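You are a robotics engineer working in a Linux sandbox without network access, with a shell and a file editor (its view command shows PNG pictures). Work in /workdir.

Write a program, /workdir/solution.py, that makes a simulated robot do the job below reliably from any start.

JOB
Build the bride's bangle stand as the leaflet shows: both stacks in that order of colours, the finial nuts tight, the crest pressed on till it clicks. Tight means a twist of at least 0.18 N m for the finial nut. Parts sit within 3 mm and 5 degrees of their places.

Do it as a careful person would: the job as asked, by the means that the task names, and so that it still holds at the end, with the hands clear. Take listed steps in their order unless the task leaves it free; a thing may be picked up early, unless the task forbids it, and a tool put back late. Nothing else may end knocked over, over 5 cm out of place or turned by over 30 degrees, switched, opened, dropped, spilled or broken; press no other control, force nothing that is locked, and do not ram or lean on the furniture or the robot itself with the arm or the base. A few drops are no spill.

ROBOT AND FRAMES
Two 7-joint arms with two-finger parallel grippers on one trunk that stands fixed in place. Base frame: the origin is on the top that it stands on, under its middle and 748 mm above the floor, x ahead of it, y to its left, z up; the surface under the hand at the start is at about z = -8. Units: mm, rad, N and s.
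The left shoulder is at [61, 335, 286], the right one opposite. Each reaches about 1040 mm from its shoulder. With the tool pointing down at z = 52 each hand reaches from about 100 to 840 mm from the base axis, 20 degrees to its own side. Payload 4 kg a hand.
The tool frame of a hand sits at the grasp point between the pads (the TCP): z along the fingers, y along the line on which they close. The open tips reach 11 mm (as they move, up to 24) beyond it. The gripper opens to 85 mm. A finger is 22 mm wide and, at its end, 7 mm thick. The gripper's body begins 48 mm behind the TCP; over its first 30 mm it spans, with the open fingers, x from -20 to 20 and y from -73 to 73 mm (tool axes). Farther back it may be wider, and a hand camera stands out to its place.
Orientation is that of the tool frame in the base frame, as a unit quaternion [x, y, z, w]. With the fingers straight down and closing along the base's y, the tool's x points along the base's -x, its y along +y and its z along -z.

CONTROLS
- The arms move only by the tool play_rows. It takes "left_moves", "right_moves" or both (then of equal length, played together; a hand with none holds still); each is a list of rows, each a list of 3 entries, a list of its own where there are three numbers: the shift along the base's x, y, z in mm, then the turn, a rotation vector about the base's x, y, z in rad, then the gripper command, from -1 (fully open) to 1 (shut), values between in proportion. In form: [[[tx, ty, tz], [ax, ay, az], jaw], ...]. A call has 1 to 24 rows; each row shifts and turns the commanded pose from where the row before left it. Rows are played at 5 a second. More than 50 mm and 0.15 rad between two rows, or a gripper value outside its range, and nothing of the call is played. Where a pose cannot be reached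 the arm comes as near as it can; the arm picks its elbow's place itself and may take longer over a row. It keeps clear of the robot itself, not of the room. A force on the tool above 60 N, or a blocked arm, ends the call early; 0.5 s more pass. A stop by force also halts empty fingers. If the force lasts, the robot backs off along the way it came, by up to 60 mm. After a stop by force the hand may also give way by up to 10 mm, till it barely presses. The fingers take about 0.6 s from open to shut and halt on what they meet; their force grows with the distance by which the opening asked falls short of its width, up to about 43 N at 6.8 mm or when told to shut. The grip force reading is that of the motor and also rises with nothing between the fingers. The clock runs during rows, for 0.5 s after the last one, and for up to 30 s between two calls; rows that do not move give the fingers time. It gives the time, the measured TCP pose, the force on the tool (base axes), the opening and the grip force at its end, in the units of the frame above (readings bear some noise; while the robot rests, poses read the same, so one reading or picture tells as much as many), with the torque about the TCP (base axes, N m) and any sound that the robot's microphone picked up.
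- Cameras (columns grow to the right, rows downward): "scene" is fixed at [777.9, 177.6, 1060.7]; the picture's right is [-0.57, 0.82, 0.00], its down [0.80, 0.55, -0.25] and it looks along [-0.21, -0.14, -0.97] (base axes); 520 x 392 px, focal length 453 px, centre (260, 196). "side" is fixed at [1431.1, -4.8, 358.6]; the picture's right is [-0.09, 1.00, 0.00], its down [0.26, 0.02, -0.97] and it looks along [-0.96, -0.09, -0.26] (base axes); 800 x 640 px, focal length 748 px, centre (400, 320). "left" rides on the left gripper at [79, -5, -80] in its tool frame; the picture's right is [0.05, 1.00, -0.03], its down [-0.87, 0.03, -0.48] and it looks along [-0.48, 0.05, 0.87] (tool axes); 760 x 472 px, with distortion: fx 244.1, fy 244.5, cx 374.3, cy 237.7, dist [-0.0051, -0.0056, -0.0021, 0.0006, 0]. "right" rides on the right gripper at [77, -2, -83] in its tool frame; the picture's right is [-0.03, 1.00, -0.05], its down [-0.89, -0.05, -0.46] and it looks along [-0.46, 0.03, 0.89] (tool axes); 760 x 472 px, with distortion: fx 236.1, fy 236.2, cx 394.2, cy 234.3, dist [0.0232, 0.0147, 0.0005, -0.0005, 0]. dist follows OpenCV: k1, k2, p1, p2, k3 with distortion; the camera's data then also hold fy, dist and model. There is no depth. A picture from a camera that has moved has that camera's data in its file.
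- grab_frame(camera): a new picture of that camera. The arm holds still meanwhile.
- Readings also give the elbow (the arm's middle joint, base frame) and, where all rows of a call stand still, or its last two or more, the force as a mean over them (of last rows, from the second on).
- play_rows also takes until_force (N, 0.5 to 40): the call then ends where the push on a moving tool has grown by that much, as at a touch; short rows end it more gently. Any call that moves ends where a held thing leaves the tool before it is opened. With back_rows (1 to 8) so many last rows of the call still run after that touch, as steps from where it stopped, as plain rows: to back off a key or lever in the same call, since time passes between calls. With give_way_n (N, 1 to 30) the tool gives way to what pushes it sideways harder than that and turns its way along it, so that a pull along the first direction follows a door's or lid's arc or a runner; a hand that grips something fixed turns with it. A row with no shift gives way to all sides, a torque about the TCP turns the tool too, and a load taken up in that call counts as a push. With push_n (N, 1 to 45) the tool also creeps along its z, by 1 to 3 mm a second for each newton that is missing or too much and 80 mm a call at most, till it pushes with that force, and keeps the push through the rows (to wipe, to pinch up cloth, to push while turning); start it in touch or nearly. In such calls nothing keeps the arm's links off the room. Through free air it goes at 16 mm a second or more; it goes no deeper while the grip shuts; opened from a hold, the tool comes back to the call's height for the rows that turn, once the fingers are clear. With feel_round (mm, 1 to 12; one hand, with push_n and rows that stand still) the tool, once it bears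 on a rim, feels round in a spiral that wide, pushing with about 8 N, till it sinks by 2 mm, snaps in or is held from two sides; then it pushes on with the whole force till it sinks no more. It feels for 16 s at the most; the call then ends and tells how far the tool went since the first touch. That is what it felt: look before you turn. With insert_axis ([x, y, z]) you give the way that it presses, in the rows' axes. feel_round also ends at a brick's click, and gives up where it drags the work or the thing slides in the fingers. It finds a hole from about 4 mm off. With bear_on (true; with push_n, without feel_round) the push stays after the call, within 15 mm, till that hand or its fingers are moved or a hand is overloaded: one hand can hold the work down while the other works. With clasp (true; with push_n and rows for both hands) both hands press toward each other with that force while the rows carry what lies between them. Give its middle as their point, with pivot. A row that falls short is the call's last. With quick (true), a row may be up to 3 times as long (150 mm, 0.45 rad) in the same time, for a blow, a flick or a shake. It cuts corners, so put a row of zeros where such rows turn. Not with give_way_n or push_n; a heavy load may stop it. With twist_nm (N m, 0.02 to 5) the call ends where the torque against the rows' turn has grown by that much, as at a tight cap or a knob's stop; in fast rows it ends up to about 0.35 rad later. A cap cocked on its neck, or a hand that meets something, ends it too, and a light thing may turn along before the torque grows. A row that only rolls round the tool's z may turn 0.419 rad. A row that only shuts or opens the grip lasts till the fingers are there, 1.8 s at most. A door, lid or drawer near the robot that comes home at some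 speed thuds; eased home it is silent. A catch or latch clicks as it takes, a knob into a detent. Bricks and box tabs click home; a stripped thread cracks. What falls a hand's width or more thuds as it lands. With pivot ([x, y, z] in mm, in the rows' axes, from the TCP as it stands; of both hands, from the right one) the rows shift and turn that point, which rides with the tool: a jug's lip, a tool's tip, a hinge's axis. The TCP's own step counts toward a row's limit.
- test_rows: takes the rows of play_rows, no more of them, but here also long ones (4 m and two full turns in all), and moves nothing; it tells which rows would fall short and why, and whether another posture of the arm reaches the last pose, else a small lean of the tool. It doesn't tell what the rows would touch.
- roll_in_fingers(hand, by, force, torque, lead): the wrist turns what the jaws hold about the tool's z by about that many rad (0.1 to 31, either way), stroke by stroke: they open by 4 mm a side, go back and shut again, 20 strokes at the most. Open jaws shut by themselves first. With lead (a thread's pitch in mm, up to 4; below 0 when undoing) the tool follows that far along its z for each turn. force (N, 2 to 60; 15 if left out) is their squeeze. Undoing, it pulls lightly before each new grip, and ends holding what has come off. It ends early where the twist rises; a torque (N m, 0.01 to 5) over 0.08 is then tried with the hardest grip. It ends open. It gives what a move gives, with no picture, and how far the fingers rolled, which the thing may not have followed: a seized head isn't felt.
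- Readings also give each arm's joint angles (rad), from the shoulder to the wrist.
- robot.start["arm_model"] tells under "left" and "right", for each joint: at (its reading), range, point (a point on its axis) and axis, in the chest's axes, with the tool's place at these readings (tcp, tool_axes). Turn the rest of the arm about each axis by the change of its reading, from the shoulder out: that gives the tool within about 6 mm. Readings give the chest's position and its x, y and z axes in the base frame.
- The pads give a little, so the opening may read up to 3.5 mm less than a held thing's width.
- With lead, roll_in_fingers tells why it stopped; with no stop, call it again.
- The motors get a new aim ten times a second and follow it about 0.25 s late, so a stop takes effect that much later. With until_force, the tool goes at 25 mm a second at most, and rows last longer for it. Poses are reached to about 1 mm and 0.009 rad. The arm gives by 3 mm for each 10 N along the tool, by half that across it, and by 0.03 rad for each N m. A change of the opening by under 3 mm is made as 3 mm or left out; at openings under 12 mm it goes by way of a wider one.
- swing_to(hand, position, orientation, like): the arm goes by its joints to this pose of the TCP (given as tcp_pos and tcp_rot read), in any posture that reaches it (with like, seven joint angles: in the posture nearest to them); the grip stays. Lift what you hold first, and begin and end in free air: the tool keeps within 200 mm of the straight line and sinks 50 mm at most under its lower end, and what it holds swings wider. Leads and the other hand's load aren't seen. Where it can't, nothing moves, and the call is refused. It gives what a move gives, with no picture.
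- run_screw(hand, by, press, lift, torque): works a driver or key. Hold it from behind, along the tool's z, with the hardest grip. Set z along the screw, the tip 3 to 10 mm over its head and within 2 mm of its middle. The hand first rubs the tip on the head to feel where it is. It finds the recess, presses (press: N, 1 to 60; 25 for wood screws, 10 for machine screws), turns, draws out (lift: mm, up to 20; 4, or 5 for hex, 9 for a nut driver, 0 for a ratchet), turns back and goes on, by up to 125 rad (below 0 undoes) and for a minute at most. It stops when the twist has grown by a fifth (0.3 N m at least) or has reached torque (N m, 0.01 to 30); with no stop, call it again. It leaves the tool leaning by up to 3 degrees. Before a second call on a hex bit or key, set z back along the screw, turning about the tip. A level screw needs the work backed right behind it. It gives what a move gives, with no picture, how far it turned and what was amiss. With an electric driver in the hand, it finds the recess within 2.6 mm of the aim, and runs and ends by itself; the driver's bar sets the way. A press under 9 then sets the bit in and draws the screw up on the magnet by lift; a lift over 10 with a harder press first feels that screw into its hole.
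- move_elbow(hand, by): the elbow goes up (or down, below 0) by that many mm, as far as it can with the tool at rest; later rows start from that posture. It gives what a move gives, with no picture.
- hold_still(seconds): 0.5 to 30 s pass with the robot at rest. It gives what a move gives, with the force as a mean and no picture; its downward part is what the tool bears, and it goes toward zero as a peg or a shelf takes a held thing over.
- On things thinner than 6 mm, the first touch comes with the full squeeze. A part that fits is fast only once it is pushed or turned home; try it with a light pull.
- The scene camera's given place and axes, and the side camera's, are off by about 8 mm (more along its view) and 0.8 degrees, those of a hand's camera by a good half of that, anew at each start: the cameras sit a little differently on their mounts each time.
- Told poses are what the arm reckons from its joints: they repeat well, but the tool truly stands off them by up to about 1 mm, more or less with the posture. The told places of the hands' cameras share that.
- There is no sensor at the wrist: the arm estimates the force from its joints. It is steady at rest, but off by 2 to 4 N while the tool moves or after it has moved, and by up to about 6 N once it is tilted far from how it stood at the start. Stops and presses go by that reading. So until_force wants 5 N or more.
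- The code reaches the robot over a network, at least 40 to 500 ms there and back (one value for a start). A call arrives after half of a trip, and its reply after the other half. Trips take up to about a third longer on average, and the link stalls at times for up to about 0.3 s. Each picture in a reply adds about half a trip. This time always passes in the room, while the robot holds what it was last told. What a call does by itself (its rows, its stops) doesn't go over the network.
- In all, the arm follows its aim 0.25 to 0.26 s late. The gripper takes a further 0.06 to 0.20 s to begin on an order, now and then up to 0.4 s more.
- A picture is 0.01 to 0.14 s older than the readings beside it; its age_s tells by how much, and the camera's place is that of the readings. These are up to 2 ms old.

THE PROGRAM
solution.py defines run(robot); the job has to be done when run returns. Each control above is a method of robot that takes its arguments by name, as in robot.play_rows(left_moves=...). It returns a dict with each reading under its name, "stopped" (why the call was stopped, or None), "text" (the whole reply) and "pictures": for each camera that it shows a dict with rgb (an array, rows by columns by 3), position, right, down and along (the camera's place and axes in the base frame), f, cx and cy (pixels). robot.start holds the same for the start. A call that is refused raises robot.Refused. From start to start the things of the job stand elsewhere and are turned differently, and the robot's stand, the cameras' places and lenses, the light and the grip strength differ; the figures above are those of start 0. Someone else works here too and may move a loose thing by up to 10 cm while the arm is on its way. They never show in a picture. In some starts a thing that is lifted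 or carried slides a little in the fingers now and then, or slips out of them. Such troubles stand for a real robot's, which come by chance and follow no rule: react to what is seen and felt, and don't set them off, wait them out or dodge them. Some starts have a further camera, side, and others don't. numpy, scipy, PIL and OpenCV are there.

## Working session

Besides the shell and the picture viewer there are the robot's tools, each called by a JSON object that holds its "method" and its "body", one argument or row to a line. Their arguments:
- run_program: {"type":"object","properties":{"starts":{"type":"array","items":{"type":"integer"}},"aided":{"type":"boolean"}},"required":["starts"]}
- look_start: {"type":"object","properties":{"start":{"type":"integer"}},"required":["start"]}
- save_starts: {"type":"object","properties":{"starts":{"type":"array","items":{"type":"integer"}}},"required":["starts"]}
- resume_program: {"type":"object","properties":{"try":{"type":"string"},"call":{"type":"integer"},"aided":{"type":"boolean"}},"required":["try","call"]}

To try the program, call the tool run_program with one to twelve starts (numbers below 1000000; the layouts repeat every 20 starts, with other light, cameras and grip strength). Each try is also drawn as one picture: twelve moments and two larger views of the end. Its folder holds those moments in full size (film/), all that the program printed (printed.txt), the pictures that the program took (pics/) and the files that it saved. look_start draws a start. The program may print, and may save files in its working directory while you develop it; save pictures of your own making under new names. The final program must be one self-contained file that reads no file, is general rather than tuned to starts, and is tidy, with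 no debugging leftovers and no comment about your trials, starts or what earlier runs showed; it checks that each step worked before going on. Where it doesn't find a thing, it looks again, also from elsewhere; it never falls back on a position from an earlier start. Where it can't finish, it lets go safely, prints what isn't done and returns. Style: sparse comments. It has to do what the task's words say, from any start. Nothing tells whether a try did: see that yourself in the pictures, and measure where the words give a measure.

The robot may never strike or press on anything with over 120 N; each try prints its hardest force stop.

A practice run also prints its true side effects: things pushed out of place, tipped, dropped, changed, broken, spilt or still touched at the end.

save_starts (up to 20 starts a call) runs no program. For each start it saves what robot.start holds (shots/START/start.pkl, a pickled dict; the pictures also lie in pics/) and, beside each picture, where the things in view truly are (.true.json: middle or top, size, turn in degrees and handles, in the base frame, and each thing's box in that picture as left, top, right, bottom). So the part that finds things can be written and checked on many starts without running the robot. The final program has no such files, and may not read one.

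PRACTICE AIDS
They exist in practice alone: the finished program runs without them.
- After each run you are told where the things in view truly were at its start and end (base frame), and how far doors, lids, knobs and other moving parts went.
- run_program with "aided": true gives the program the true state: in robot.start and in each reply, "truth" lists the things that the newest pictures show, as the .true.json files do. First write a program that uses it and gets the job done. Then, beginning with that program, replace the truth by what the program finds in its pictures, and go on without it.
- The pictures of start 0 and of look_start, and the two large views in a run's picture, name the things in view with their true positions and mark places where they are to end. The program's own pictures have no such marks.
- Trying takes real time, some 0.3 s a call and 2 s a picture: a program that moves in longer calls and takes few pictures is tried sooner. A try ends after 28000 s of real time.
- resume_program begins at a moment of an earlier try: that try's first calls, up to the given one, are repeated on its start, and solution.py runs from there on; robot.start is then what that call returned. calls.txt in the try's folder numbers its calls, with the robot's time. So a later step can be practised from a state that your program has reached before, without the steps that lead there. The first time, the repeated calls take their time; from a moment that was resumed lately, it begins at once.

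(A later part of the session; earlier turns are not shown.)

```bash
cd /workdir && cat src/f_scene.py
```

```text
# ---------------------------------------------------------------- finding things

class Plan:
    """Several views merged into one from straight above, sharp at one level."""

    def __init__(self, views, level, low, high, step, tall=()):
        self.low, self.step, self.level = np.array(low, float), step, level
        self.eye = np.array([450.0, 0.0, 1e5])
        x, y = np.meshgrid(np.arange(low[0], high[0], 4 * step), np.arange(low[1], high[1], 4 * step))
        coarse = np.stack([x + 1.5 * step, y + 1.5 * step, np.full_like(x, level)], -1)
        total, weight = 0.0, 1e-12
        for view in views:
            clear = view.open.copy()
            for thing in tall:
                for solid in thing.body.solids:
                    view.blot(clear, apply(thing.T, solid.corners()))
            fade = np.minimum(cv2.distanceTransform(np.pad(clear[1:-1, 1:-1], 1), cv2.DIST_L2, 3) / 25, 1) ** 3
            distance = norm(coarse - view.eye)
            worth = ((view.eye[2] - level) / distance) ** 10 * (300 / distance) ** 3
            maps = cv2.resize(np.dstack([view.project(coarse), worth]).astype(np.float32), None, fx=4, fy=4)
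            colours, seen = view.sample(maps[..., :2], np.dstack([np.log(view.rgb + np.float32(10)), fade]))
            share = (colours[..., 3] * seen * maps[..., 2])[..., None]
            total, weight = total + share * (colours[..., :3] - view.cast), weight + share
        self.rgb = np.clip(np.exp(total / weight) - 10, 0, 255).astype(np.float32)
        self.open = cv2.erode((weight[..., 0] > 1e-5).astype(np.uint8), np.ones((5, 5)))
        self.evidence = None

    def project(self, points):
        return (np.asarray(points)[..., :2] - self.low) / self.step

    def sample(self, pixels, image=None):
        return None, np.ones(pixels.shape[:2], bool)

    def place(self, pixels):
        return np.asarray(pixels) * self.step + self.low

    def footprint(self, things, margin):
        mask = np.zeros(self.open.shape, np.uint8)
        for thing in things:
            for solid in thing.body.solids:
                hull = cv2.convexHull(np.round(self.project(apply(thing.T, solid.corners()))).astype(np.int32))
                if thing.kind not in COLOURS:
                    cv2.fillConvexPoly(mask, hull, 1)
                cv2.polylines(mask, [hull], True, 1, max(1, round(2 * margin / self.step)))
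        return mask > 0

    def outside(self, corners):
        return cv2.fillConvexPoly(np.ones_like(self.open), np.round(self.project(corners)).astype(np.int32), 0) > 0

    def sweep(self, body, turns, likely, count, least):
        """The poses, best first, at which the outline of the body shows; likely weighs the places."""
        if self.evidence is None:
            t = structure(self)
            self.evidence = []
            for nx, ny, _ in circle(16)[:8] @ turn(EZ, 11.25):
                across = np.maximum(t @ np.float32([nx * nx, 2 * nx * ny, ny * ny]), 0)
                evidence = edge_evidence(np.sqrt(across), across / (t[..., 0] + t[..., 2] + 1e-6)) * self.open
                self.evidence.append(np.pad(cv2.GaussianBlur(evidence, (0, 0), 0.7), 130))
        rows, columns = self.open.shape
        best, which = np.zeros((rows, columns), np.float32), np.zeros((rows, columns), int)
        middle = (body.bounds.low + body.bounds.high) / 2
        for k, R in enumerate(turns):
            thing = Thing("", body, pose(np.append(self.low, 0) - R @ middle, R))
            points, runs, lengths = outline(thing, self, most=int(np.clip(1.5 * thing.reach, 36, 140)))
            pixels, normals = on_picture(self, thing.T, points, runs)
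            bins = np.round(np.arctan2(normals[:, 1], normals[:, 0]) * 8 / np.pi).astype(int) % 8
            score = np.zeros_like(best)
            for (u, v), b, length in zip(np.round(pixels).astype(int) + 130, bins, lengths):
                cv2.scaleAdd(self.evidence[b][v:v + rows, u:u + columns], float(length), score, score)
            which[score > best] = k
            np.maximum(best, score, best)
        best *= likely
        poses = []
        while len(poses) < count and best.max() > least:
            v, u = np.unravel_index(best.argmax(), best.shape)
            R = turns[which[v, u]]
            poses.append(pose(np.append(self.place((u, v)), self.level) - R @ middle, R))
            cv2.circle(best, (int(u), int(v)), round(15 / self.step), 0, -1)
        return poses


def hues(rgb, cast=0.0):
    """Log ratios of red to green and of green to blue, and log brightness."""
    c = np.log(np.asarray(rgb, np.float32) + 10) - cast
    return np.stack([c[..., 0] - c[..., 1], c[..., 1] - c[..., 2], c[..., 1]], -1)


def from_felt(h):
    return (h - hues(FELT)) * np.float32([1, 1, 0.3])


def is_velvet(h):
    return (h[..., 1] < -0.14) & (h[..., 0] - h[..., 1] > 0.3)


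def surface_hues(thing, views, others=()):
    """Hues of points spread over the thing's visible faces."""
    edges, found = thing.body.edges, [np.zeros((0, 3))]
    edges = edges[::len(edges) // 400 + 1]
    for view in views:
        sight = unit(apply(inv(thing.T), view.eye) - edges[:, :3])
        points = edges[np.sum((edges[:, 6:9] + edges[:, 9:12]) * sight, 1) > 0.3]
        points = apply(thing.T, points[:, :3] - 0.6 * (points[:, 6:9] + points[:, 9:12]))
        for other in in_the_way(thing, [view], others):
            points = points[~hidden(points, view.eye, other, 3.0)]
        if len(points):
            colours, seen = view.sample(view.project(points)[None])
            found.append(hues(colours[seen], view.cast))
    return np.concatenate(found)


def colour_name(h):
    """The bangle colour that most of the hues speak for, and their share."""
    warm, yellow = h[:, 0], h[:, 1]
    red = (warm > 0.4) & (warm > yellow + 0.1)
    green = (warm < -0.15) & (yellow > 0.05)
    gold = (yellow > 0.42) & (warm > 0.12) & ~red
    white = ~(red | green | gold) & (h[:, 2] > 4.5)
    shares = np.sum([gold, red, 0.7 * white, green], 1) / max(len(h), 1)
    return COLOURS[shares.argmax()], shares.max()


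def best_views(point, views, count, tall=()):
    """The nearest views that show the point, from unlike directions."""
    around = point + np.vstack([12 * circle(6), np.zeros(3)])
    worth = {}
    for view in views:
        shown = view.sample(view.project(around)[None])[1][0]
        for thing in tall if shown.any() else ():
            shown &= ~hidden(around, view.eye, thing, 3.0)
        if shown.sum() >= 3:
            worth[view] = shown.mean() ** 2 / norm(view.eye - point) ** 2
    chosen = []
    while worth and len(chosen) < count:
        view = max(worth, key=worth.get)
        if len(chosen) > 1 and norm(view.eye - point) > 1.9 * norm(chosen[0].eye - point):
            break
        chosen.append(view)
        worth = {v: w * min(1, 0.3 + angle(v.eye - point, view.eye - point) / 25) for v, w in worth.items() if v is not view}
    return chosen


def best_rectangle(worth, near, half):
    """The rectangle of about that size that holds the most worth: middle, turn and half sides, in pixels."""
    def upright(middle, degrees, reach):
        R = turn(EZ, degrees)[:2, :2]
        return R, cv2.warpAffine(worth, np.column_stack([R, middle - R @ [reach, reach]]), (2 * reach + 1,) * 2,
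                                 flags=cv2.INTER_LINEAR | cv2.WARP_INVERSE_MAP)

    def rough(degrees):
        reach = int(4.2 * half.max())
        R, image = upright(near, degrees, reach)
        inner, outer = (cv2.boxFilter(image, -1, tuple((k * half).astype(int)), normalize=False) for k in (2, 2.3))
        _, best, _, at = cv2.minMaxLoc(2 * inner - outer)
        return best, near + R @ (np.array(at) - reach), degrees

    def fine(middle, degrees):
        reach = int(1.2 * half.max())
        R, image = upright(middle, degrees, reach)
        at = np.arange(-reach, reach + 1)
        total, ends = 0.0, []
        for h, rows in zip(half, (image, image.T)):
            gain = np.cumsum(rows[abs(at) < 0.9 * half.min()].sum(0))
            ends.append([np.argmax(np.where(abs(sign * at - h) < 0.27 * h, sign * gain, -np.inf)) for sign in (-1, 1)])
            total += np.diff(gain[ends[-1]])[0]
        return total, middle + R @ (at[ends].mean(1) + 0.5), degrees, np.ptp(at[ends], axis=1) / 2

    _, middle, degrees = max(map(rough, range(0, 180, 4)), key=lambda found: found[0])
    return max((fine(middle, degrees + more) for more in span(6, 0.3)), key=lambda found: found[0])[1:]


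def colour_cast(views, felt):
    """A camera's colour cast, from spots of felt."""
    seen = []
    for view in views:
        colours, shown = view.sample(view.project(felt)[None])
        seen.append(colours[shown & (unit(view.eye - felt)[:, 2] > 0.65)])
    return np.float32(np.log((np.median(np.concatenate(seen), 0) + 10) / (FELT + 10)))


def grid(*axes):
    return np.array(list(itertools.product(*axes)), float)


def span(half, step):
    return np.arange(-(half // step), half // step + 1) * step


def search(thing, views, turns, shifts, others=(), pivot=None):
    """Puts the thing where it matches best, of all turns about its middle (or the pivot) and all shifts."""
    others = in_the_way(thing, views, others)
    start, middle, best = thing.T, thing.middle if pivot is None else pivot, (-1.0, None)
    for R in turns:
        thing.T = pose(middle) @ pose(R=R) @ pose(-middle) @ start
        scores = match(thing, views, shifts, others, most=60)
        if scores.max() > best[0]:
            best = scores.max(), shifted(thing.T, shifts[scores.argmax()])
    thing.quality, thing.T = best


def yaws(step, end=360, first=np.eye(3)):
    return [turn(EZ, a) @ first for a in np.arange(0, end, step)]


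AREA = np.array([-40.0, -740.0]), np.array([980.0, 740.0])
FELT = np.array([76.0, 76.0, 83.0])
ICON_HUES = {"gold": (0.21, 0.37), "red": (0.5, -0.04), "white": (0.05, 0.1), "green": (-0.21, 0.17)}
UPRIGHT = [np.eye(3)]
LYING = turn(EX, 90)
LOOSE = COLOURS + ("roll", "bar", "nut", "crest")
WANTED = {"roll": 2, "ring": 12, "bar": 1, "crest": 1, "holder": 1, "nut": 2}
FREEDOM = {"bar": FREE, "crest": FREE, "holder": SHIFT, "base": LEVEL}
LEAST_QUALITY = {"ring": 0.36, "roll": 0.4, "bar": 0.3, "crest": 0.3, "holder": 0.35, "nut": 0.33, "base": 0.25}
GOOD_QUALITY = {"ring": 0.6, "roll": 0.55, "bar": 0.42, "crest": 0.45, "holder": 0.5, "nut": 0.5}
RESTING = {"ring": [(19, UPRIGHT)], "bar": [(25, yaws(3, 180))], "crest": [(13, yaws(12, first=turn(EX, 97)))],
           "holder": [(13, UPRIGHT)], "nut": [(19, yaws(20, first=LYING)), (19, UPRIGHT)]}


def family(kind):
    return "ring" if kind in COLOURS else kind


class Scene:
    """What is known of the table and the things on it."""

    def __init__(self, shoulders):
        self.table = Thing("table", Body(Box((-2000, -2000, -200), (2000, 2000, 0))), pose((0, 0, -5)))
        self.things = [self.table] + make_fixtures(shoulders)
        self.base = self.leaflet = self.top = self.wood = self.bar_rests = None
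        self.fitted = []
        self.resize(1.02)

    @property
    def level(self):
        return self.table.p[2]

    def resize(self, size):
        self.size, self.kit = size, make_kit(size)
        for thing in self.things:
            thing.body = self.kit.get(thing.kind, thing.body)

    def of(self, *kinds):
        return [thing for thing in self.things if thing.kind in kinds or family(thing.kind) in kinds]

    def loose(self, *kinds):
        return [thing for thing in self.of(*kinds) if thing not in self.fitted]

    def screens(self):
        return self.of("leaflet", "robot", "roll")

    def views_of(self, thing, views, count=4):
        return best_views(thing.middle, views, count, [t for t in self.screens() if t is not thing])

    def ground(self, point):
        """Height of the table, tray or base plate under the point."""
        for thing, height in [(self.base, PLATE_TOP * self.size)] + [(tray, TRAY_HEIGHT) for tray in self.of("tray")]:
            if thing and thing.distance(np.array([[point[0], point[1], self.level + 0.6 * height]]))[0] < 0:
                return self.level + height
        return self.level

    def patrol(self, near):
        """Spots all over the work area, in the order of a walk."""
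        spots = [apply(tray.T, 0.8 * corner) for tray in self.of("tray") for corner in tray.body.solids[0].rims[0]]
        spots += [self.base.p + way * unit(self.leaflet.axis * [1, 1, 0]) for way in (-110, 130)]
        walk = [self.base.p if near is None else near]
        while spots:
            walk.append(spots.pop(norm(np.array(spots) - walk[-1]).argmin()))
        return walk[1:]

    def free_spots(self, thing, radius):
        """Flat and empty places on the trays or between them, the roomiest and nearest first."""
        spots = np.concatenate([apply(tray.T, grid(span(190, 15), span(190, 15), [0])) for tray in self.of("tray")])
        hull = cv2.convexHull(np.float32([apply(t.T, t.body.bounds.corners())[:, :2] for t in self.of("tray")]).reshape(-1, 2))
        spots = spots[polygon_distance(hull[:, 0], spots) < -radius - 12]
        edge = np.min([polygon_distance(apply(t.T, t.body.solids[0].rims[0])[:, :2], spots) for t in self.of("tray")], 0)
        spots[:, 2] = self.level + TRAY_HEIGHT * (edge < 0)
        others = [t for t in self.things if t is not thing and t.kind not in GROUND]
        room = np.minimum(clearance(spots[:, None] + np.outer([5, 30], EZ), 0.0, others, 90.0), 2 * abs(edge) - radius)
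        room = np.minimum(room, norm((spots - self.bar_rests)[:, :2]) - 85) - radius
        worth = np.minimum(room, 55) - 0.06 * norm(spots - self.base.p) - 0.04 * norm(spots - [480, 0, 0])
        chosen = []
        for k in np.argsort(-worth):
            if room[k] > 12 and len(chosen) < 4 and all(norm(spots[k] - spot) > 90 for spot in chosen):
                chosen.append(spots[k])
        return chosen

    def find_leaflet(self, views, points):
        points = points[(points[:, 2] > 25) & (points[:, 2] < 275) & (norm(points[:, :2] - [300, 0]) < 600)]
        normals = np.array([R[:, 2] for R in yaws(0.5, first=turn(EY, LEAFLET_SLOPE))])
        votes = np.array([np.histogram(points @ n, np.arange(-900, 901, 2))[0] for n in normals], float)
        votes = ndimage.gaussian_filter(votes, 1.0)
        k, offset = np.unravel_index(votes.argmax(), votes.shape)
        normal, points = normals[k], points[abs(points @ normals[k] - (2 * offset - 899)) < 4]
        if len(points) < 12:
            raise Trouble("the leaflet is not in sight")
        for limit in (2.5, 1.5):
            middle = points.mean(0)
            along = np.cross(EZ, normal)
            normal = unit(normal - along * np.polyfit((points - middle) @ along, (points - middle) @ normal, 1)[0])
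            points = points[np.argsort(abs((points - middle) @ normal))[:max(12, np.sum(abs((points - middle) @ normal) < limit))]]
        T = frame(points.mean(0), normal, np.cross(EZ, normal))
        T = shifted(T, T[:3, 1] * (self.level + LEAFLET_MIDDLE - T[2, 3]) / T[2, 1])
        views = best_views(T[:3, 3], [view for view in views if unit(view.eye - T[:3, 3]) @ normal > 0.35], 8)
        across = apply(inv(T), points)[:, 0]
        shifts = grid(span(12, 1.2), span(15, 1.2), [0]) @ T[:3, :3].T
        tried = []
        for size in (0.975, 1.0, 1.025):
            sheet = make_sheet(size)
            for x in span(216, 24):
                if np.mean(abs(across - x) < LEAFLET_HALF[0] + 15) > 0.93:
                    tried.append((size, Thing("leaflet", sheet, T @ pose(x * EX), berth=3.0)))
                    search(tried[-1][1], views[:5], UPRIGHT, shifts)
        if not tried:
            raise Trouble("the leaflet is not in sight")
        size, leaflet = max(tried, key=lambda trial: trial[1].quality)
        for _ in range(2):
            size *= fit(leaflet, views, SIZED, stiffness=[0.02, 0.02, 0.3, 100, 50, 300, 1])
            leaflet.body = make_sheet(size)
        log("leaflet", leaflet.p, leaflet.axis, size, leaflet.quality, len(points)) #DEV
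        self.leaflet = leaflet
        self.things += [leaflet, make_easel(leaflet, self.level)]

    def icon_places(self):
        return apply(self.leaflet.T, np.insert(LEAFLET_ICONS, 2, 0, 1) * self.leaflet.body.bounds.high[0] / LEAFLET_HALF[0])

    def read_icon(self, place, views):
        """The colour of the bangle that the leaflet shows at that place, or None."""
        axes = self.leaflet.T[:3, :3].T
        patch = place + grid(span(8, 0.5), span(4.5, 0.5), [0]) @ axes
        paper = place + grid(np.arange(-48, -22, 2), span(5, 1), [0]) @ axes
        facing = [view for view in views if angle(view.eye - place, axes[2]) < 60 and norm(view.eye - place) < 360]
        for view in best_views(place, facing, 3):
            (icon, seen), (white, shown) = (view.sample(view.project(points)[None]) for points in (patch, paper))
            if seen.all() and shown.all():
                white = np.median(white[0], 0)
                h = hues(icon[0], view.cast if white.max() > 248 else np.log(white + 10))
                warm, yellow, _ = np.median(h[h[:, 2] < np.percentile(h[:, 2], 55)], 0)
                log("icon", np.array([warm, yellow]), white, norm(view.eye - place)) #DEV
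                return min(ICON_HUES, key=lambda name: norm(np.subtract(ICON_HUES[name], (warm, yellow))))
        return None

    def felt_spots(self, views):
        """Places where the trays' felt shows inside bangles."""
        plan = Plan(views, self.level + 19, *AREA, 2.0, self.screens())
        rings = plan.sweep(self.kit["red"], UPRIGHT, ~plan.footprint(self.of("leaflet", "robot"), 20), 9, 0.2)
        if len(rings) < 3:
            raise Trouble("the bangles are not in sight")
        return np.concatenate([T[:3, 3] - 11 * EZ + 8 * circle(6) for T in rings])

    def find_base(self, views, plan):
        free = ~plan.footprint(self.of("leaflet", "easel", "robot"), 30)
        found = [Thing("base", self.kit["base"], T, berth=1.0) for T in plan.sweep(self.kit["base"], yaws(3, 180), free, 3, 0.1)]
        for base in found:
            base.T[2, 3] = self.level
            search(base, self.views_of(base, views, 6), [turn(EZ, a) for a in span(3, 1)],
                   grid(span(5, 1.25), span(5, 1.25), span(9, 3)))
        if not found:
            raise Trouble("the stand's base is not in sight")
        self.base = max(found, key=lambda base: base.quality)
        self.things.append(self.base)
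        self.measure_base(self.views_of(self.base, views, 8))

    def move_base(self, T):
        for thing in self.fitted:
            thing.T = T @ inv(self.base.T) @ thing.T
        self.base.T = T

    def follow_base(self, views):
        """Refits the base with all that is on it; False if it is not near where it was."""
        others = [thing for thing in self.things if thing is not self.base]
        trial = Thing("base", self.base.body, self.base.T)
        search(trial, views, [turn(EZ, a) for a in span(3, 1.5)], grid(span(6, 1), span(6, 1), [0]), others)
        fit(trial, views, LEVEL, others, (3, 2, 1.5), (0.02, 0.02, 1.0, 0.02))
        log("   base", trial.quality, trial.p - self.base.p, gap(trial.T, self.base.T)[1]) #DEV
        if trial.quality > LEAST_QUALITY["base"]:
            self.move_base(trial.T)
        return trial.quality > LEAST_QUALITY["base"]

    def measure_base(self, views):
        """Takes the kit's size and the table's height from the base."""
        for _ in range(3):
            self.resize(self.size * fit(self.base, views, SIZED[[0, 1, 2, 5, 6]], self.things))
        self.table.T = pose(self.base.p * EZ)
        for thing in self.of("tray", "easel"):
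            thing.T[2, 3] = self.level

    def woodiness(self, h):
        """Where the hues lie from felt (0) to table top (1), and whether they are like either."""
        h = from_felt(h)
        share = h @ self.wood / (self.wood @ self.wood)
        return share, norm(h - share[..., None] * self.wood) < 0.16 + 0.3 * np.maximum(-h[..., 2], 0)

    def clutter(self, points, views):
        """Which points on the ground show something else than felt or table top in all views."""
        plain, shown = False, False
        for view in views:
            colours, seen = view.sample(view.project(points))
            plain, shown = plain | (seen & self.woodiness(hues(colours, view.cast))[1]), shown | seen
        return shown & ~plain

    def find_trays(self, plan):
        """Finds both trays as felt amid wood, and outlines the table top."""
        h = cv2.GaussianBlur(hues(plan.rgb), (0, 0), 0.7)
        beside = from_felt(h[plan.footprint([self.base], 70) & ~plan.footprint([self.base], 20) & (plan.open > 0)])
        self.wood = np.median(beside[norm(beside) > 0.2], 0)
        share, plain = self.woodiness(h)
        plain &= plan.open > 0
        felt = np.float32(np.clip((0.4 - share) / 0.25, -1, 1) * plain)
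        labels, _ = ndimage.label(ndimage.binary_opening(plain & (share > 0.7), iterations=5))
        top = np.isin(labels, labels[plan.footprint([self.base], 250) & (labels > 0)])
        for _ in range(2):
            middle, degrees, half = best_rectangle(felt, plan.project(self.base.p), TRAY_HALF * self.size / plan.step)
            T = pose(np.append(plan.place(middle), self.level), turn(EZ, degrees))
            tray = Thing("tray", Body(Prism(rectangle(*half * plan.step + 4.5), 0, TRAY_HEIGHT)), T)
            inside = plan.footprint([tray], 1)
            log("tray", T[:2, 3], degrees, half * plan.step / self.size, felt[inside].mean()) #DEV
            if felt[inside].mean() > 0.3:
                self.things.append(tray)
            felt[inside] = -1
        top |= plan.footprint(self.of("tray", "base"), 40)
        self.top = plan.place(cv2.convexHull(np.argwhere(top)[:, ::-1].astype(np.int32))[:, 0])

    def roll_guesses(self, views, low, high):
        cells = np.stack(np.meshgrid(np.arange(low[0], high[0], 9.0), np.arange(low[1], high[1], 9.0),
                                     self.level + np.arange(8, 125, 9.0), indexing="ij"), -1)
        votes, count = 0.0, 0.0
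        for view in views:
            velvet = is_velvet(hues(cv2.blur(view.rgb, (3, 3)), view.cast)).astype(np.float32)
            velvet, seen = view.sample(view.project(cells.reshape(len(cells), -1, 3)), velvet)
            weight = seen / norm(cells.reshape(len(cells), -1, 3) - view.eye) ** 4
            votes, count = votes + np.stack([velvet * weight, velvet * seen]), count + weight
        solid = ((votes[0] > 0.62 * count) & (votes[1] > 1.5)).reshape(cells.shape[:3])
        for roll in self.of("roll"):
            solid[solid] = roll.distance(cells[solid]) > 10
        labels, _ = ndimage.label(solid)
        sizes = np.bincount(labels.ravel())[1:]
        for k in np.argsort(-sizes)[:4]:
            if sizes[k] > 30:
                yield pose(cells[labels == k + 1].mean(0))

    def examine(self, kind, T, views):
        """Fits a thing of the kind near a guessed pose; None if the pictures do not bear it out."""
        thing = Thing(kind, self.kit["red" if kind == "ring" else kind], T)
        views = self.views_of(thing, views)
        if len(views) < 2:
            return None
        step = max(0.8, norm(views[0].eye - thing.p) / 300)
        near = grid(span(3.5, step), span(3.5, step), span(9, 2 * step))
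        if kind == "roll":
            turns = UPRIGHT + [R for tilt in (45, 67, 90) for R in yaws(15, 180 if tilt == 90 else 360, turn(EX, tilt))]
            search(thing, views[:3], turns, grid(span(9, 3), span(9, 3), span(16, 4)))
            search(thing, views, [rotmat(thing.T[:3, :3] @ w) for w in grid(span(0.15, 0.075), span(0.15, 0.075), [0])], near)
        elif kind in ("nut", "crest"):
            tips = span(0.25, 0.25) if abs(thing.axis[2]) < 0.5 else [0]
            turns = [rotmat(thing.T[:3, :3] @ w) for w in grid(tips, [0], tips if kind == "crest" else [0])]
            search(thing, views, yaws(20 if kind == "nut" else 180) if len(tips) > 1 else UPRIGHT, near)
            search(thing, views, turns, near)
        else:
            search(thing, views, UPRIGHT, near, self.things)
        fit(thing, views, FREEDOM.get(kind, ROUND), self.things, (3, 2.5, 2, 1.5, 1.5))
        if kind == "ring":
            thing.kind = colour_name(surface_hues(thing, views, self.things))[0]
            thing.body = self.kit[thing.kind]
            fit(thing, views, ROUND, self.things, (2, 1.5))
        return thing if self.plausible(thing, views) else None

    def overlaps(self, thing):
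        solid = [other for other in self.things if other is not thing and other.kind not in GROUND]
        ring = thing.kind in COLOURS
        inner = thing.middle + (apply(thing.T, thing.body.skin) - thing.middle) * (1.0 if ring else 0.6)
        twins = [t for t in self.of(family(thing.kind)) if t is not thing and abs(t.middle[2] - thing.middle[2]) < 9]
        return (np.mean(clearance(inner[:, None], 0.0, solid, 5.0) < 0) > 0.2
                or any(norm(t.middle - thing.middle) < (45 if ring else 15) for t in twins))

    def looks_right(self, thing, views):
        kind = family(thing.kind)
        h = surface_hues(thing, views, self.things)
        log("  seen", thing.kind, thing.middle, thing.axis, "q", thing.quality, "foot", apply(thing.T, thing.body.skin)[:, 2].min() - self.level, np.median(h, 0) if len(h) else 0, colour_name(h)[1], len(views)) #DEV
        if thing.quality < LEAST_QUALITY[kind] or len(h) < 10:
            return False
        warm, yellow, _ = np.median(h, 0)
        if kind == "ring":
            name, share = colour_name(h)
            return name == thing.kind and share > 0.25
        if kind == "roll":
            return is_velvet(h).mean() > 0.5
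        if kind in ("nut", "crest"):
            return yellow > 0.25 and yellow > warm
        return warm > 0.12 and yellow < warm + (0.4 if kind == "bar" else 0.1)

    def plausible(self, thing, views):
        foot = apply(thing.T, thing.body.skin)[:, 2].min() - self.level
        return self.looks_right(thing, views) and -4 < foot < 30 and not self.overlaps(thing)

    def guesses(self, kind, views, plans, low, high, step):
        if kind == "roll":
            return list(self.roll_guesses(views, low, high))
        poses = []
        for height, turns in RESTING[kind]:
            if height not in plans:
                plans.clear()
                plans[height] = Plan(views, self.level + height, low, high, step, self.screens())
            plan = plans[height]
            likely = ~plan.footprint([t for t in self.things if t.kind not in GROUND], 3) * (1 - 0.4 * plan.outside(self.top))
            if kind in ("nut", "crest"):
                h = hues(plan.rgb)
                brass = (h[..., 1] > 0.2) & (h[..., 1] > h[..., 0]) & (norm(from_felt(h) - self.wood) > 0.12)
                likely *= 0.7 + 0.8 * cv2.GaussianBlur(np.float32(brass), (0, 0), 6 / step)
            count = max(WANTED[kind] - len(self.of(kind)), 1) + 2
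            poses += plan.sweep(self.kit["red" if kind == "ring" else kind], turns, likely, count, 0.2)
        return poses

    def scan(self, views, kinds, low=AREA[0], high=AREA[1], step=1.5, hints=()):
        """Looks for things of the kinds that are not yet accounted for."""
        plans = {}
        for kind in (kind for kind in WANTED if kind in kinds):
            poses = [hint.T for hint in hints if family(hint.kind) == kind] + self.guesses(kind, views, plans, low, high, step)
            found = [thing for thing in (self.examine(kind, T, views) for T in poses) if thing]
            for thing in sorted(found, key=lambda thing: -thing.quality):
                if (len(self.of(kind)) < WANTED[kind] or thing.quality > GOOD_QUALITY[kind]) and not self.overlaps(thing):
                    self.things.append(thing)

    def update(self, views, centre):
        """Refits the loose things round the centre, and looks for those that are not where they were."""
        doubtful = []
        for thing in self.loose(*WANTED):
            seen = self.views_of(thing, views) if norm(thing.middle - centre) < 65 + thing.reach else []
            if len(seen) > 1:
                fit(thing, seen, FREEDOM.get(thing.kind, ROUND), self.things, (4, 3, 2, 1.5))
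                if not self.looks_right(thing, seen) or thing.quality < GOOD_QUALITY[family(thing.kind)]:
                    self.things.remove(thing)
                    doubtful.append(thing)
        self.scan(views, [family(thing.kind) for thing in doubtful], centre[:2] - 180, centre[:2] + 180, 1.2, doubtful)
```

```bash
cd /workdir && cat src/g_arm.py src/h_cell.py
```

```text
# ---------------------------------------------------------------- arms

LINK_RADIUS = 55.0
JOINT_EFFORT = np.array([1.0, 1.0, 1.0, 1.0, 0.7, 0.7, 0.45])
STILL = (np.zeros(3), np.zeros(3))


def upper_hull(xs, ys):
    hull = []
    for x, y in zip(xs, ys):
        while len(hull) > 1 and np.interp(hull[-1][0], (hull[-2][0], x), (hull[-2][1], y)) > hull[-1][1] - 1:
            hull.pop()
        hull.append((x, y))
    return hull


class Arm:
    """One arm with its gripper and camera."""

    def __init__(self, cell, name):
        self.cell, self.name = cell, name
        start = cell.robot.start
        chest = pose(start["chest position"], np.transpose(start["chest axes"]))
        self.chain = Chain(start["arm_model"][name], chest)
        self.side = np.sign(self.chain.shoulder[1])
        self.camera = inv(self.T) @ View(start["pictures"][name]).told
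        self.mount, self.cast = np.eye(4), 0.0
        self.opening = 85.0
        self.load, self.hold = None, None

    def reading(self, what):
        return np.array(self.cell.state[f"{self.name}_{what}"], float)

    @property
    def T(self):
        return pose(self.reading("tcp_pos"), Rotation.from_quat(self.reading("tcp_rot")).as_matrix())

    @property
    def q(self):
        return self.reading("joint angles")

    @property
    def width(self):
        return float(self.reading("width"))

    @property
    def eye(self):
        """The camera's place in tool axes."""
        return (self.camera @ self.mount)[:3, 3]

    @property
    def other(self):
        return next(arm for arm in self.cell.arms if arm is not self)

    def spheres(self, opening=None):
        spheres = hand_spheres(self.width if opening is None else opening)
        if self.load:
            spheres = np.vstack([spheres, np.insert(apply(self.hold, self.load.body.skin), 3, 2.0, 1)])
        return spheres

    def links(self, q):
        points = self.chain.forward(q)[0]
        return np.concatenate([np.linspace(points[:, 1], points[:, 3], 9, axis=1)[:, 4:],
                               np.linspace(points[:, 3], points[:, 5], 6, axis=1)[:, 1:]], 1)

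    def room(self, q, things, spheres=None):
        """Clearance of the arm in each posture; with hand spheres, on a way where it minds its own links."""
        centres, radii = self.links(q), np.full(10, LINK_RADIUS)
        room = clearance(centres, radii, [thing for thing in things if spheres is None or thing.kind != "robot"])
        if spheres is not None:
            centres, radii = carried(self.chain.forward(q)[2], spheres[:, :3]), spheres[:, 3]
            room = np.minimum(room, clearance(centres, radii, things))
        other = self.other
        theirs = np.vstack([other.links(other.q[None])[0], apply(other.T, np.outer([-20, -100, -170, -240], EZ))])
        apart = norm(centres[:, :, None] - theirs) - radii[:, None] - np.append(np.full(10, LINK_RADIUS), [85, 110, 90, 55])
        return np.minimum(room, apart.min((1, 2)) - 10)

    def best_postures(self, paths, things, travel=0.25, like=None):
        """For each path of tool poses, the cost (inf: out of reach) and the best posture at its first pose."""
        n, steps = paths.shape[:2]
        q = self.chain.postures(paths.reshape(-1, 4, 4)).reshape(n, steps, -1, 7)
        cost = self.chain.strain(q).max(1) + travel * norm((q[:, 0] - (self.q if like is None else like)) * JOINT_EFFORT)
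        cost[self.chain.margin(q).min(1) < 0.09] = np.inf
        cost[abs(q - q[:, :1]).max((1, 3)) > 2.2] = np.inf
        cost[abs(q[..., 0]).max(1) > 2.6] = np.inf
        large = [thing for thing in things if thing.kind in ("leaflet", "robot", "table", "base", "roll")]
        pending = np.arange(n)
        while len(pending):
            choice = cost[pending].argmin(1)
            alive = np.isfinite(cost[pending, choice])
            pending, choice = pending[alive], choice[alive]
            if len(pending):
                blocked = self.room(q[pending, :, choice].reshape(-1, 7), large).reshape(-1, steps).min(1) < 15
                pending = pending[blocked]
                cost[pending, choice[blocked]] = np.inf
        return cost.min(1), q[np.arange(n), 0, cost.argmin(1)]

    def rows(self, steps):
        jaw = 1 - self.opening / 42.5
        return {f"{self.name}_moves": [[shift.tolist(), spin.tolist(), jaw] for shift, spin in steps]}

    def play(self, steps, **options):
        for first in range(0, len(steps), 24):
            reply = self.cell.call("play_rows", **self.rows(steps[first:first + 24]), **options)
            if reply["stopped"]:
                break
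        return reply

    def line(self, T, step=40.0, spin=0.14, rest=0, **options):
        """Moves the tool straight to T."""
        here = self.T
        shift, w = T[:3, 3] - here[:3, 3], rotvec(T[:3, :3] @ here[:3, :3].T)
        n = int(max(norm(shift) / step, norm(w) / spin)) + 1
        return self.play([(shift / n, w / n)] * n + [STILL] * rest, **options)

    def home_in(self, T, within=0.4, **options):
        """Moves the tool to T and takes out what the joints' friction leaves."""
        reply = self.line(T, **options)
        for _ in range(4):
            if reply["stopped"] or norm((self.T - T)[:3, 3] * [1, 1, 0.5]) < within:
                break
            reply = self.line(T)
        return reply

    def set_jaws(self, opening):
        self.opening = float(np.clip(opening, 0, 85))
        return self.play([STILL])

    def route(self, T, q, things):
        """A clear way to posture q at T: (pose to rise to, postures to swing through), or None."""
        spheres, here, now = self.spheres(), self.T, self.q
        q = self.chain.settle(q[None], T)[0]

        def raised(T, q):
            levels, floor = [(T, q)], min(self.room(q[None], things, spheres)[0], 8) - 2
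            inward = unit(np.append(T[:2, 3] - self.chain.shoulder[:2], 0)) * (1 if q[3] > 1.8 else -1)
            for rise in (40, 90, 150, 220, 300):
                for drift in (0.0, 0.3):
                    up = shifted(T, rise * (EZ + drift * inward))
                    way = np.array([blend(T, up, t) for t in np.linspace(0.1, 1, 8)])
                    qs = self.chain.settle(np.tile(q, (8, 1)), way)
                    if (up[2, 3] < 470 and self.chain.margin(qs).min() > min(0.04, self.chain.margin(q))
                            and gap(self.chain.forward(qs)[2][-1], up)[0] < 1
                            and self.room(qs, things, spheres).min() > floor):
                        levels.append((up, qs[-1]))
                        break
            return levels

        def clear(a, b):
            qs = np.linspace(a, b, int(abs((b - a) * JOINT_EFFORT).max() / 0.035) + 3)
            tcp = self.chain.forward(qs)[2][:, :3, 3]
            astray = norm(tcp[:, None] - np.linspace(tcp[0], tcp[-1], 20)).min(1).max()
            if astray > 185 or tcp[:, 2].min() < tcp[[0, -1], 2].min() - 40:
                return False
            room = self.room(qs, things, spheres)
            return room.min() > np.clip(room[[0, -1]].min() - 2, 12, 22)

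        pairs = sorted(itertools.product(raised(here, now), raised(T, q)), key=lambda p: p[0][0][2, 3] + p[1][0][2, 3])
        for (up, a), (_, b) in pairs:
            if clear(a, b):
                return up, [b]
        for (up, a), (_, b) in pairs[::-1][:6]:
            for via in self.waypoints((a + b) / 2):
                if clear(a, via) and clear(via, b):
                    return up, [via, b]
        return None

    def waypoints(self, like):
        spots = [pose((x, self.side * y, 400), turn(EZ, yaw) @ DOWN)
                 for x, y in ((480, 200), (380, 450), (420, 0)) for yaw in range(0, 360, 60)]
        q = self.chain.postures(np.array(spots), (0,)).reshape(-1, 7)
        q = q[self.chain.margin(q) > 0.1]
        return q[np.argsort(norm(q - like))[:8]]

    def glide(self, T, q, things):
        """Rows along a straight, low and clear way to T that needs no change of posture, or None."""
        spheres, here, now = self.spheres(), self.T, self.q
        if abs(q - now)[:6].max() > 1.5:
            return None
        turns = self.chain.forward(np.linspace(now, q, 12))[2][:, :3, :3]
        spin = np.degrees(rotvec(turns[1:] @ turns[:-1].swapaxes(1, 2))[:, 2].sum())
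        unspun = pose(T[:3, 3], turn(EZ, -spin) @ T[:3, :3])

        def at(t, z):
            between = blend(here, unspun, t)
            return pose((*between[:2, 3], z), turn(EZ, spin * t) @ between[:3, :3])

        ts = np.linspace(0, 1, int(norm((T - here)[:2, 3]) / 20 + gap(here, unspun)[1] / 5 + abs(spin) / 14) + 3)
        direct = np.interp(ts, (0, 1), (here[2, 3], T[2, 3]))
        centres = carried(np.array([at(t, 0) for t in ts]), spheres[:, :3])
        ends = clearance(centres[[0, -1]] + direct[[0, -1], None, None] * EZ, spheres[:, 3], things)
        margin = min(ends.min() - 1, 22) if len(ts) < 10 else 22
        need, blocked = direct.copy(), np.arange(len(ts))
        while len(blocked) and need.max() < 480:
            blocked = blocked[clearance(centres[blocked] + need[blocked, None, None] * EZ, spheres[:, 3], things) < margin]
            need[blocked] += 12
        corners = [(0.0, direct[0])] + upper_hull(ts, need) + [(1.0, direct[-1])]
        way = [corners[0]]
        for a, b in zip(corners, corners[1:]):
            degrees = (b[0] - a[0]) * (abs(spin) + gap(here, unspun)[1])
            way += list(np.linspace(a, b, int(max(gap(at(*a), at(*b))[0] / 45, degrees / 8.4)) + 2)[1:]) * (a != b)
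            way += [b] * int(b[0] in (0, 1) and b not in (corners[0], corners[-1]))
        poses = np.array([at(*point) for point in way])
        qs = self.chain.settle(now + np.outer(np.array(way)[:, 0], q - now), poses, 8)
        if (len(blocked) or norm((self.chain.forward(qs)[2] - poses)[:, :3, 3]).max() > 1
                or self.chain.margin(qs).min() < min(0.08, self.chain.margin(now) - 0.01)
                or abs(np.diff(qs, axis=0)).max(initial=0) > 0.5 or self.room(qs, things, spheres).min() < min(ends.min() - 2, 14)):
            return None
        return [(b[:3, 3] - a[:3, 3], rotvec(b[:3, :3] @ a[:3, :3].T)) for a, b in zip(poses, poses[1:])] or [STILL]

    def travel(self, T, q=None):
        """Takes the tool to T by a way that is clear of everything known."""
        things = self.cell.obstacles()
        if q is None:
            cost, (q,) = self.best_postures(T[None, None], things, 0.6)
            if np.isinf(cost[0]):
                raise NoWay(f"the {self.name} arm does not reach its goal")
        steps = self.glide(T, q, things)
        if steps and (len(steps) < 4 or "fall short" not in self.cell.robot.test_rows(**self.rows(steps[:24]))["text"]):
            reply = self.play(steps)
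            log("   glide", len(steps), "dq", self.q - q, "miss", np.array(gap(self.T, T))) #DEV
            if reply["stopped"] or (max(gap(self.T, T)) < 4 and self.chain.strain(self.q) < self.chain.strain(q) + 0.7):
                return self.checked(reply, T)
        route = self.route(T, q, things)
        if route is None:
            raise NoWay(f"no clear way for the {self.name} arm")
        up, postures = route
        if gap(up, self.T)[0] > 1:
            self.checked(self.line(up), up)
        for posture in postures:
            goal = self.chain.forward(posture[None])[2][0]
            self.checked(self.cell.call("swing_to", hand=self.name, position=goal[:3, 3].tolist(), like=posture.tolist(),
                                        orientation=Rotation.from_matrix(goal[:3, :3]).as_quat().tolist()), goal)
            log("   swing dq", self.q - posture) #DEV
        if gap(self.T, T)[0] > 3:
            self.checked(self.line(T), T)

    def sights(self, step):
        """Lines of sight, in tool axes, that pass the fingers and the load."""
        view = View(self.cell.robot.start["pictures"][self.name])
        view.remount(inv(view.told) @ self.camera @ self.mount)
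        view.hide(np.eye(4), self.opening)
        if self.load:
            view.cover(self.load.body, self.hold)
        rays = unit(grid(span(0.7, step), np.arange(-0.68, 0.2, 0.9 * step), [1])) @ view.T[:3, :3].T
        free = view.sample(view.project(view.eye + rays)[:, None] + 36 * circle(10)[:, :2])[1].all(1)
        return rays[free]

    def vantages(self, target, distance, eyes=(), toward=EZ, spread=(0, 32), turns=None):
        """Tool poses from which the camera sees the target: costs, poses and postures, best first.

        Its line of sight should differ from those of the eyes, and stand off `toward` by an angle within spread.
        """
        here, things = self.T, self.cell.obstacles()
        turns = turns or [here[:3, :3]] + [R for tilt in (-22, 0, 22, 45) for R in yaws(24, first=turn(EY, tilt) @ DOWN)]
        sights = self.sights(0.17 if len(turns) < 4 else 0.34)
        R, sight, far = map(np.array, zip(*itertools.product(turns, sights, (1.0, 1.25, 1.6, 2.1))))
        back = -(R @ sight[..., None])[..., 0]
        poses = np.tile(np.eye(4), (len(R), 1, 1))
        poses[:, :3, :3], poses[:, :3, 3] = R, target + distance * far[:, None] * back - R @ self.eye
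        slant = angle(back, toward)
        cost = 3 * (far - 1) + abs(slant - np.clip(slant, *spread)) / 8 + (1 + R[:, 2, 2]) * 2
        for eye in eyes:
            cost += 5 * np.maximum(1 - angle(back, eye - target) / 30, 0)
        effort = norm(poses[:, :3, 3] - here[:3, 3]) / 500 + 0.3 * norm(rotvec(R @ here[:3, :3].T))
        spheres, screens = self.spheres(), [t for t in self.cell.scene.screens() if t is not self.load and t.distance(target[None])[0] > 6]
        found = []
        for some in np.array_split(np.argsort(cost + effort), len(R) // 150 + 1):
            some = some[clearance(carried(poses[some], spheres[:, :3]), spheres[:, 3], things) > 20]
            lines = target + (distance * far[some, None] * back[some])[:, None] * np.linspace(0.1, 1, 14)[:, None]
            some = some[clearance(lines, 0.0, screens) > 0] if len(some) else some
            if len(some):
                strain, q = self.best_postures(poses[some, None], things, 0.6)
                found += [option for option in zip(cost[some] + strain, poses[some], q) if np.isfinite(option[0])]
            if len(found) > 60:
                break
        return sorted(found, key=lambda option: option[0])

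    def checked(self, reply, T):
        distance, degrees = gap(self.T, T)
        if reply["stopped"]:
            raise Trouble(f"the {self.name} arm was stopped: {reply['stopped']}")
        if distance > 8 or degrees > 4:
            raise NoWay(f"the {self.name} arm fell short")
        return reply

    def look(self):
        """A new view; it also tells how the load sits in the fingers."""
        picture = self.cell.robot.grab_frame(camera=self.name)["pictures"][self.name]
        view = View(picture, self.mount, self.cast)
        view.hide(self.T, self.width)
        if self.load:
            self.measure_hold(view)
            view.cover(self.load.body, self.load.T)
        keep_view(self, picture, view) #DEV
        return view

    def measure_hold(self, view):
        tool, load = self.T, self.load
        pad = apply(tool, (tip_reach(self.width) - 7) * EZ)
        steady, slid = (Thing(load.kind, load.body, tool @ self.hold) for _ in range(2))
        turns = [turn(tool[:3, 1], a) for a in span(24, 3)]
        search(slid, [view], turns, grid(span(9, 0.75), span(0.75, 0.75), span(9, 1.5)) @ tool[:3, :3].T, pivot=pad)
        for trial in steady, slid:
            axes = trial.T[:3, :3].T @ tool[:3, :3]
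            lever = -apply(inv(trial.T), pad)
            freedom = [[*a, 0, 0, 0, 0] for a in axes.T] + [[*np.cross(a, lever) / 25, *a, 0] for a in axes.T]
            stiffness = (1.5, 0.3, 1.5, 6, 0.5, 6) if trial is steady else (0.05, 0.3, 0.05, 6, 0.1, 6)
            fit(trial, [view], np.array(freedom), reaches=(4, 3, 2, 1.5), stiffness=stiffness)
        best = slid if slid.quality > steady.quality + 0.05 else steady
        log("   hold", load.kind, *[x for t in (steady, slid) for x in (t.quality, (t.middle - Thing("", load.body, tool @ self.hold).middle) @ tool[:3, :3], np.degrees(rotvec((inv(tool) @ t.T @ inv(self.hold))[:3, :3])))], "SLID" * (best is slid)) #DEV
        load.quality = best.quality
        if best.quality > 0.8 * LEAST_QUALITY[family(load.kind)]:
            self.hold = inv(tool) @ best.T
        load.T = tool @ self.hold


# ---------------------------------------------------------------- both arms and what they see

OVERHEAD = 330.0
SURVEY = [(450, 130, 0, 0), (620, 170, 25, -20), (530, 380, 70, 22), (420, 320, 105, -22), (360, 450, 150, -12),
          (360, 170, 190, -12), (450, 230, 235, 0), (580, 40, 225, 22)]


class Cell:
    """The robot and its picture of the table."""

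    def __init__(self, robot):
        self.robot, self.state = robot, dict(robot.start)
        self.arms = [Arm(self, name) for name in HANDS]
        self.scene = Scene([arm.chain.shoulder for arm in self.arms])
        self.active = None

    def call(self, control, **arguments):
        try:
            reply = getattr(self.robot, control)(**arguments)
        except self.robot.Refused as refusal:
            raise NoWay(f"{control} was refused: {refusal}") from None
        self.state.update(reply)
        if reply["stopped"]: log("   STOP", control, reply["stopped"]) #DEV
        return reply

    def obstacles(self):
        things = [thing for thing in self.scene.things if all(thing is not arm.load for arm in self.arms)]
        return things if self.scene.base else things + [Thing("table", self.scene.table.body, pose(275 * EZ))]

    def park(self, arm):
        spots = [(x, arm.side * y, 390) for x, y in ((380, 540), (300, 620))]
        poses = np.array([pose(spot, R) for spot in spots for R in yaws(20, first=DOWN)])
        cost, q = arm.best_postures(poses[:, None], self.obstacles())
        arm.travel(poses[cost.argmin()], q[cost.argmin()])

    def use(self, arm):
        """Gives the table to this arm."""
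        if self.active is arm.other:
            self.park(arm.other)
        self.active = arm

    def look_at(self, target, distance, eyes=(), arm=None, **options):
        """One more view of the target, by the given arm or by the one that suits."""
        arms = [arm] if arm else sorted(self.arms, key=lambda arm: arm is not self.active)
        choices = []
        for rank, arm in enumerate(arms):
            if not choices or choices[0][0] > 3.5:
                choices += [(cost + 1.5 * rank, T, q, arm) for cost, T, q in arm.vantages(target, distance, eyes, **options)]
        for _, T, q, arm in sorted(choices, key=lambda choice: choice[0])[:20:4]:
            try:
                self.use(arm)
                arm.travel(T, q)
                return arm.look()
            except NoWay as trouble:
                log("   ", trouble) #DEV
                continue
        raise NoWay("there is no place to look from")

    def observe(self, target, distance, count, **options):
        views = []
        for _ in range(count):
            views.append(self.look_at(target, distance, [view.eye for view in views], **options))
        return views

    def overview(self, arm):
        """Views of the arm's half of the table from high up."""
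        self.use(arm)
        views = []
        for x, y, yaw, tilt in SURVEY:
            try:
                arm.travel(pose((x, arm.side * y, OVERHEAD), turn(EZ, arm.side * yaw) @ turn(EY, tilt) @ DOWN))
                views.append(arm.look())
            except NoWay as trouble:
                log("   ", trouble) #DEV
                continue
        return views

    def survey(self):
        """Finds the cameras' places and everything on the table. Returns the views."""
        scene, views, points = self.scene, {}, []
        for arm in self.arms:
            arm.line(pose((*arm.T[:2, 3], OVERHEAD), arm.T[:3, :3]))
        self.active = self.arms[1]
        for arm in self.arms:
            views[arm] = self.overview(arm)
            arm.mount, seen = calibrate(views[arm], arm.mount)
            log("mount", arm.name, *calibrate.info[:3]) #DEV
            points.append(seen)
        high = sum(views.values(), [])
        scene.find_leaflet(high, np.vstack(points))
        felt = scene.felt_spots(high)
        for arm in self.arms:
            arm.cast = colour_cast(views[arm], felt)
            for view in views[arm]:
                view.cast = arm.cast
        scene.scan(high, ["roll"])
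        scene.find_base(high, Plan(high, scene.level + 18, *AREA, 2.0, scene.screens()))
        scene.find_trays(Plan(high, scene.level + TRAY_HEIGHT, *AREA, 2.0, scene.screens()))
        for arm in self.arms[::-1]:
            spots = [apply(tray.T, 0.5 * corner) for tray in scene.of("tray") if (tray.p - scene.base.p)[1] * arm.side > 0
                     for corner in tray.body.solids[0].rims[0]]
            for spot in spots + [scene.base.p + 20 * EZ]:
                view = self.look_at(spot, 235, spread=(0, 20))
                views[self.active].append(view)
            self.use(self.arms[0])
        for arm in self.arms:
            arm.mount = calibrate(views[arm], arm.mount)[0]
            log("mount", arm.name, *calibrate.info[:3]) #DEV
        views = sum(views.values(), [])
        scene.measure_base(scene.views_of(scene.base, views, 8))
        scene.scan(views, WANTED)
        scene.bar_rests = (scene.of("bar") + [scene.base])[0].p.copy()
        return views

    def read_leaflet(self, views):
        """The bangles' colours from the bottom up."""
        order = []
        for place in self.scene.icon_places():
            fresh = []
            while not (colour := self.scene.read_icon(place, views + fresh)):
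                if len(fresh) == 3:
                    raise Trouble("the leaflet cannot be read")
                fresh.append(self.look_at(place, 220, [view.eye for view in fresh], toward=self.scene.leaflet.axis))
            order.append(colour)
            views = views + fresh
        return order

    def seek(self, kind, near):
        """Searches ever more widely for a thing of the kind, and returns it."""
        scene, views = self.scene, []
        if near is not None:
            middle = np.append(near[:2], scene.level + 10)
            views = self.observe(middle, 230, 3)
            scene.scan(views, [family(kind)], middle[:2] - 260, middle[:2] + 260, 1.3)
        for step in (lambda: [self.look_at(spot, 230, spread=(0, 20)) for spot in scene.patrol(near)],
                     lambda: [view for arm in self.arms for view in self.overview(arm)]):
            if not scene.loose(kind):
                views += step()
                scene.scan(views, [family(kind)])
        if not scene.loose(kind):
            raise Trouble(f"no loose {kind} is in sight")
```

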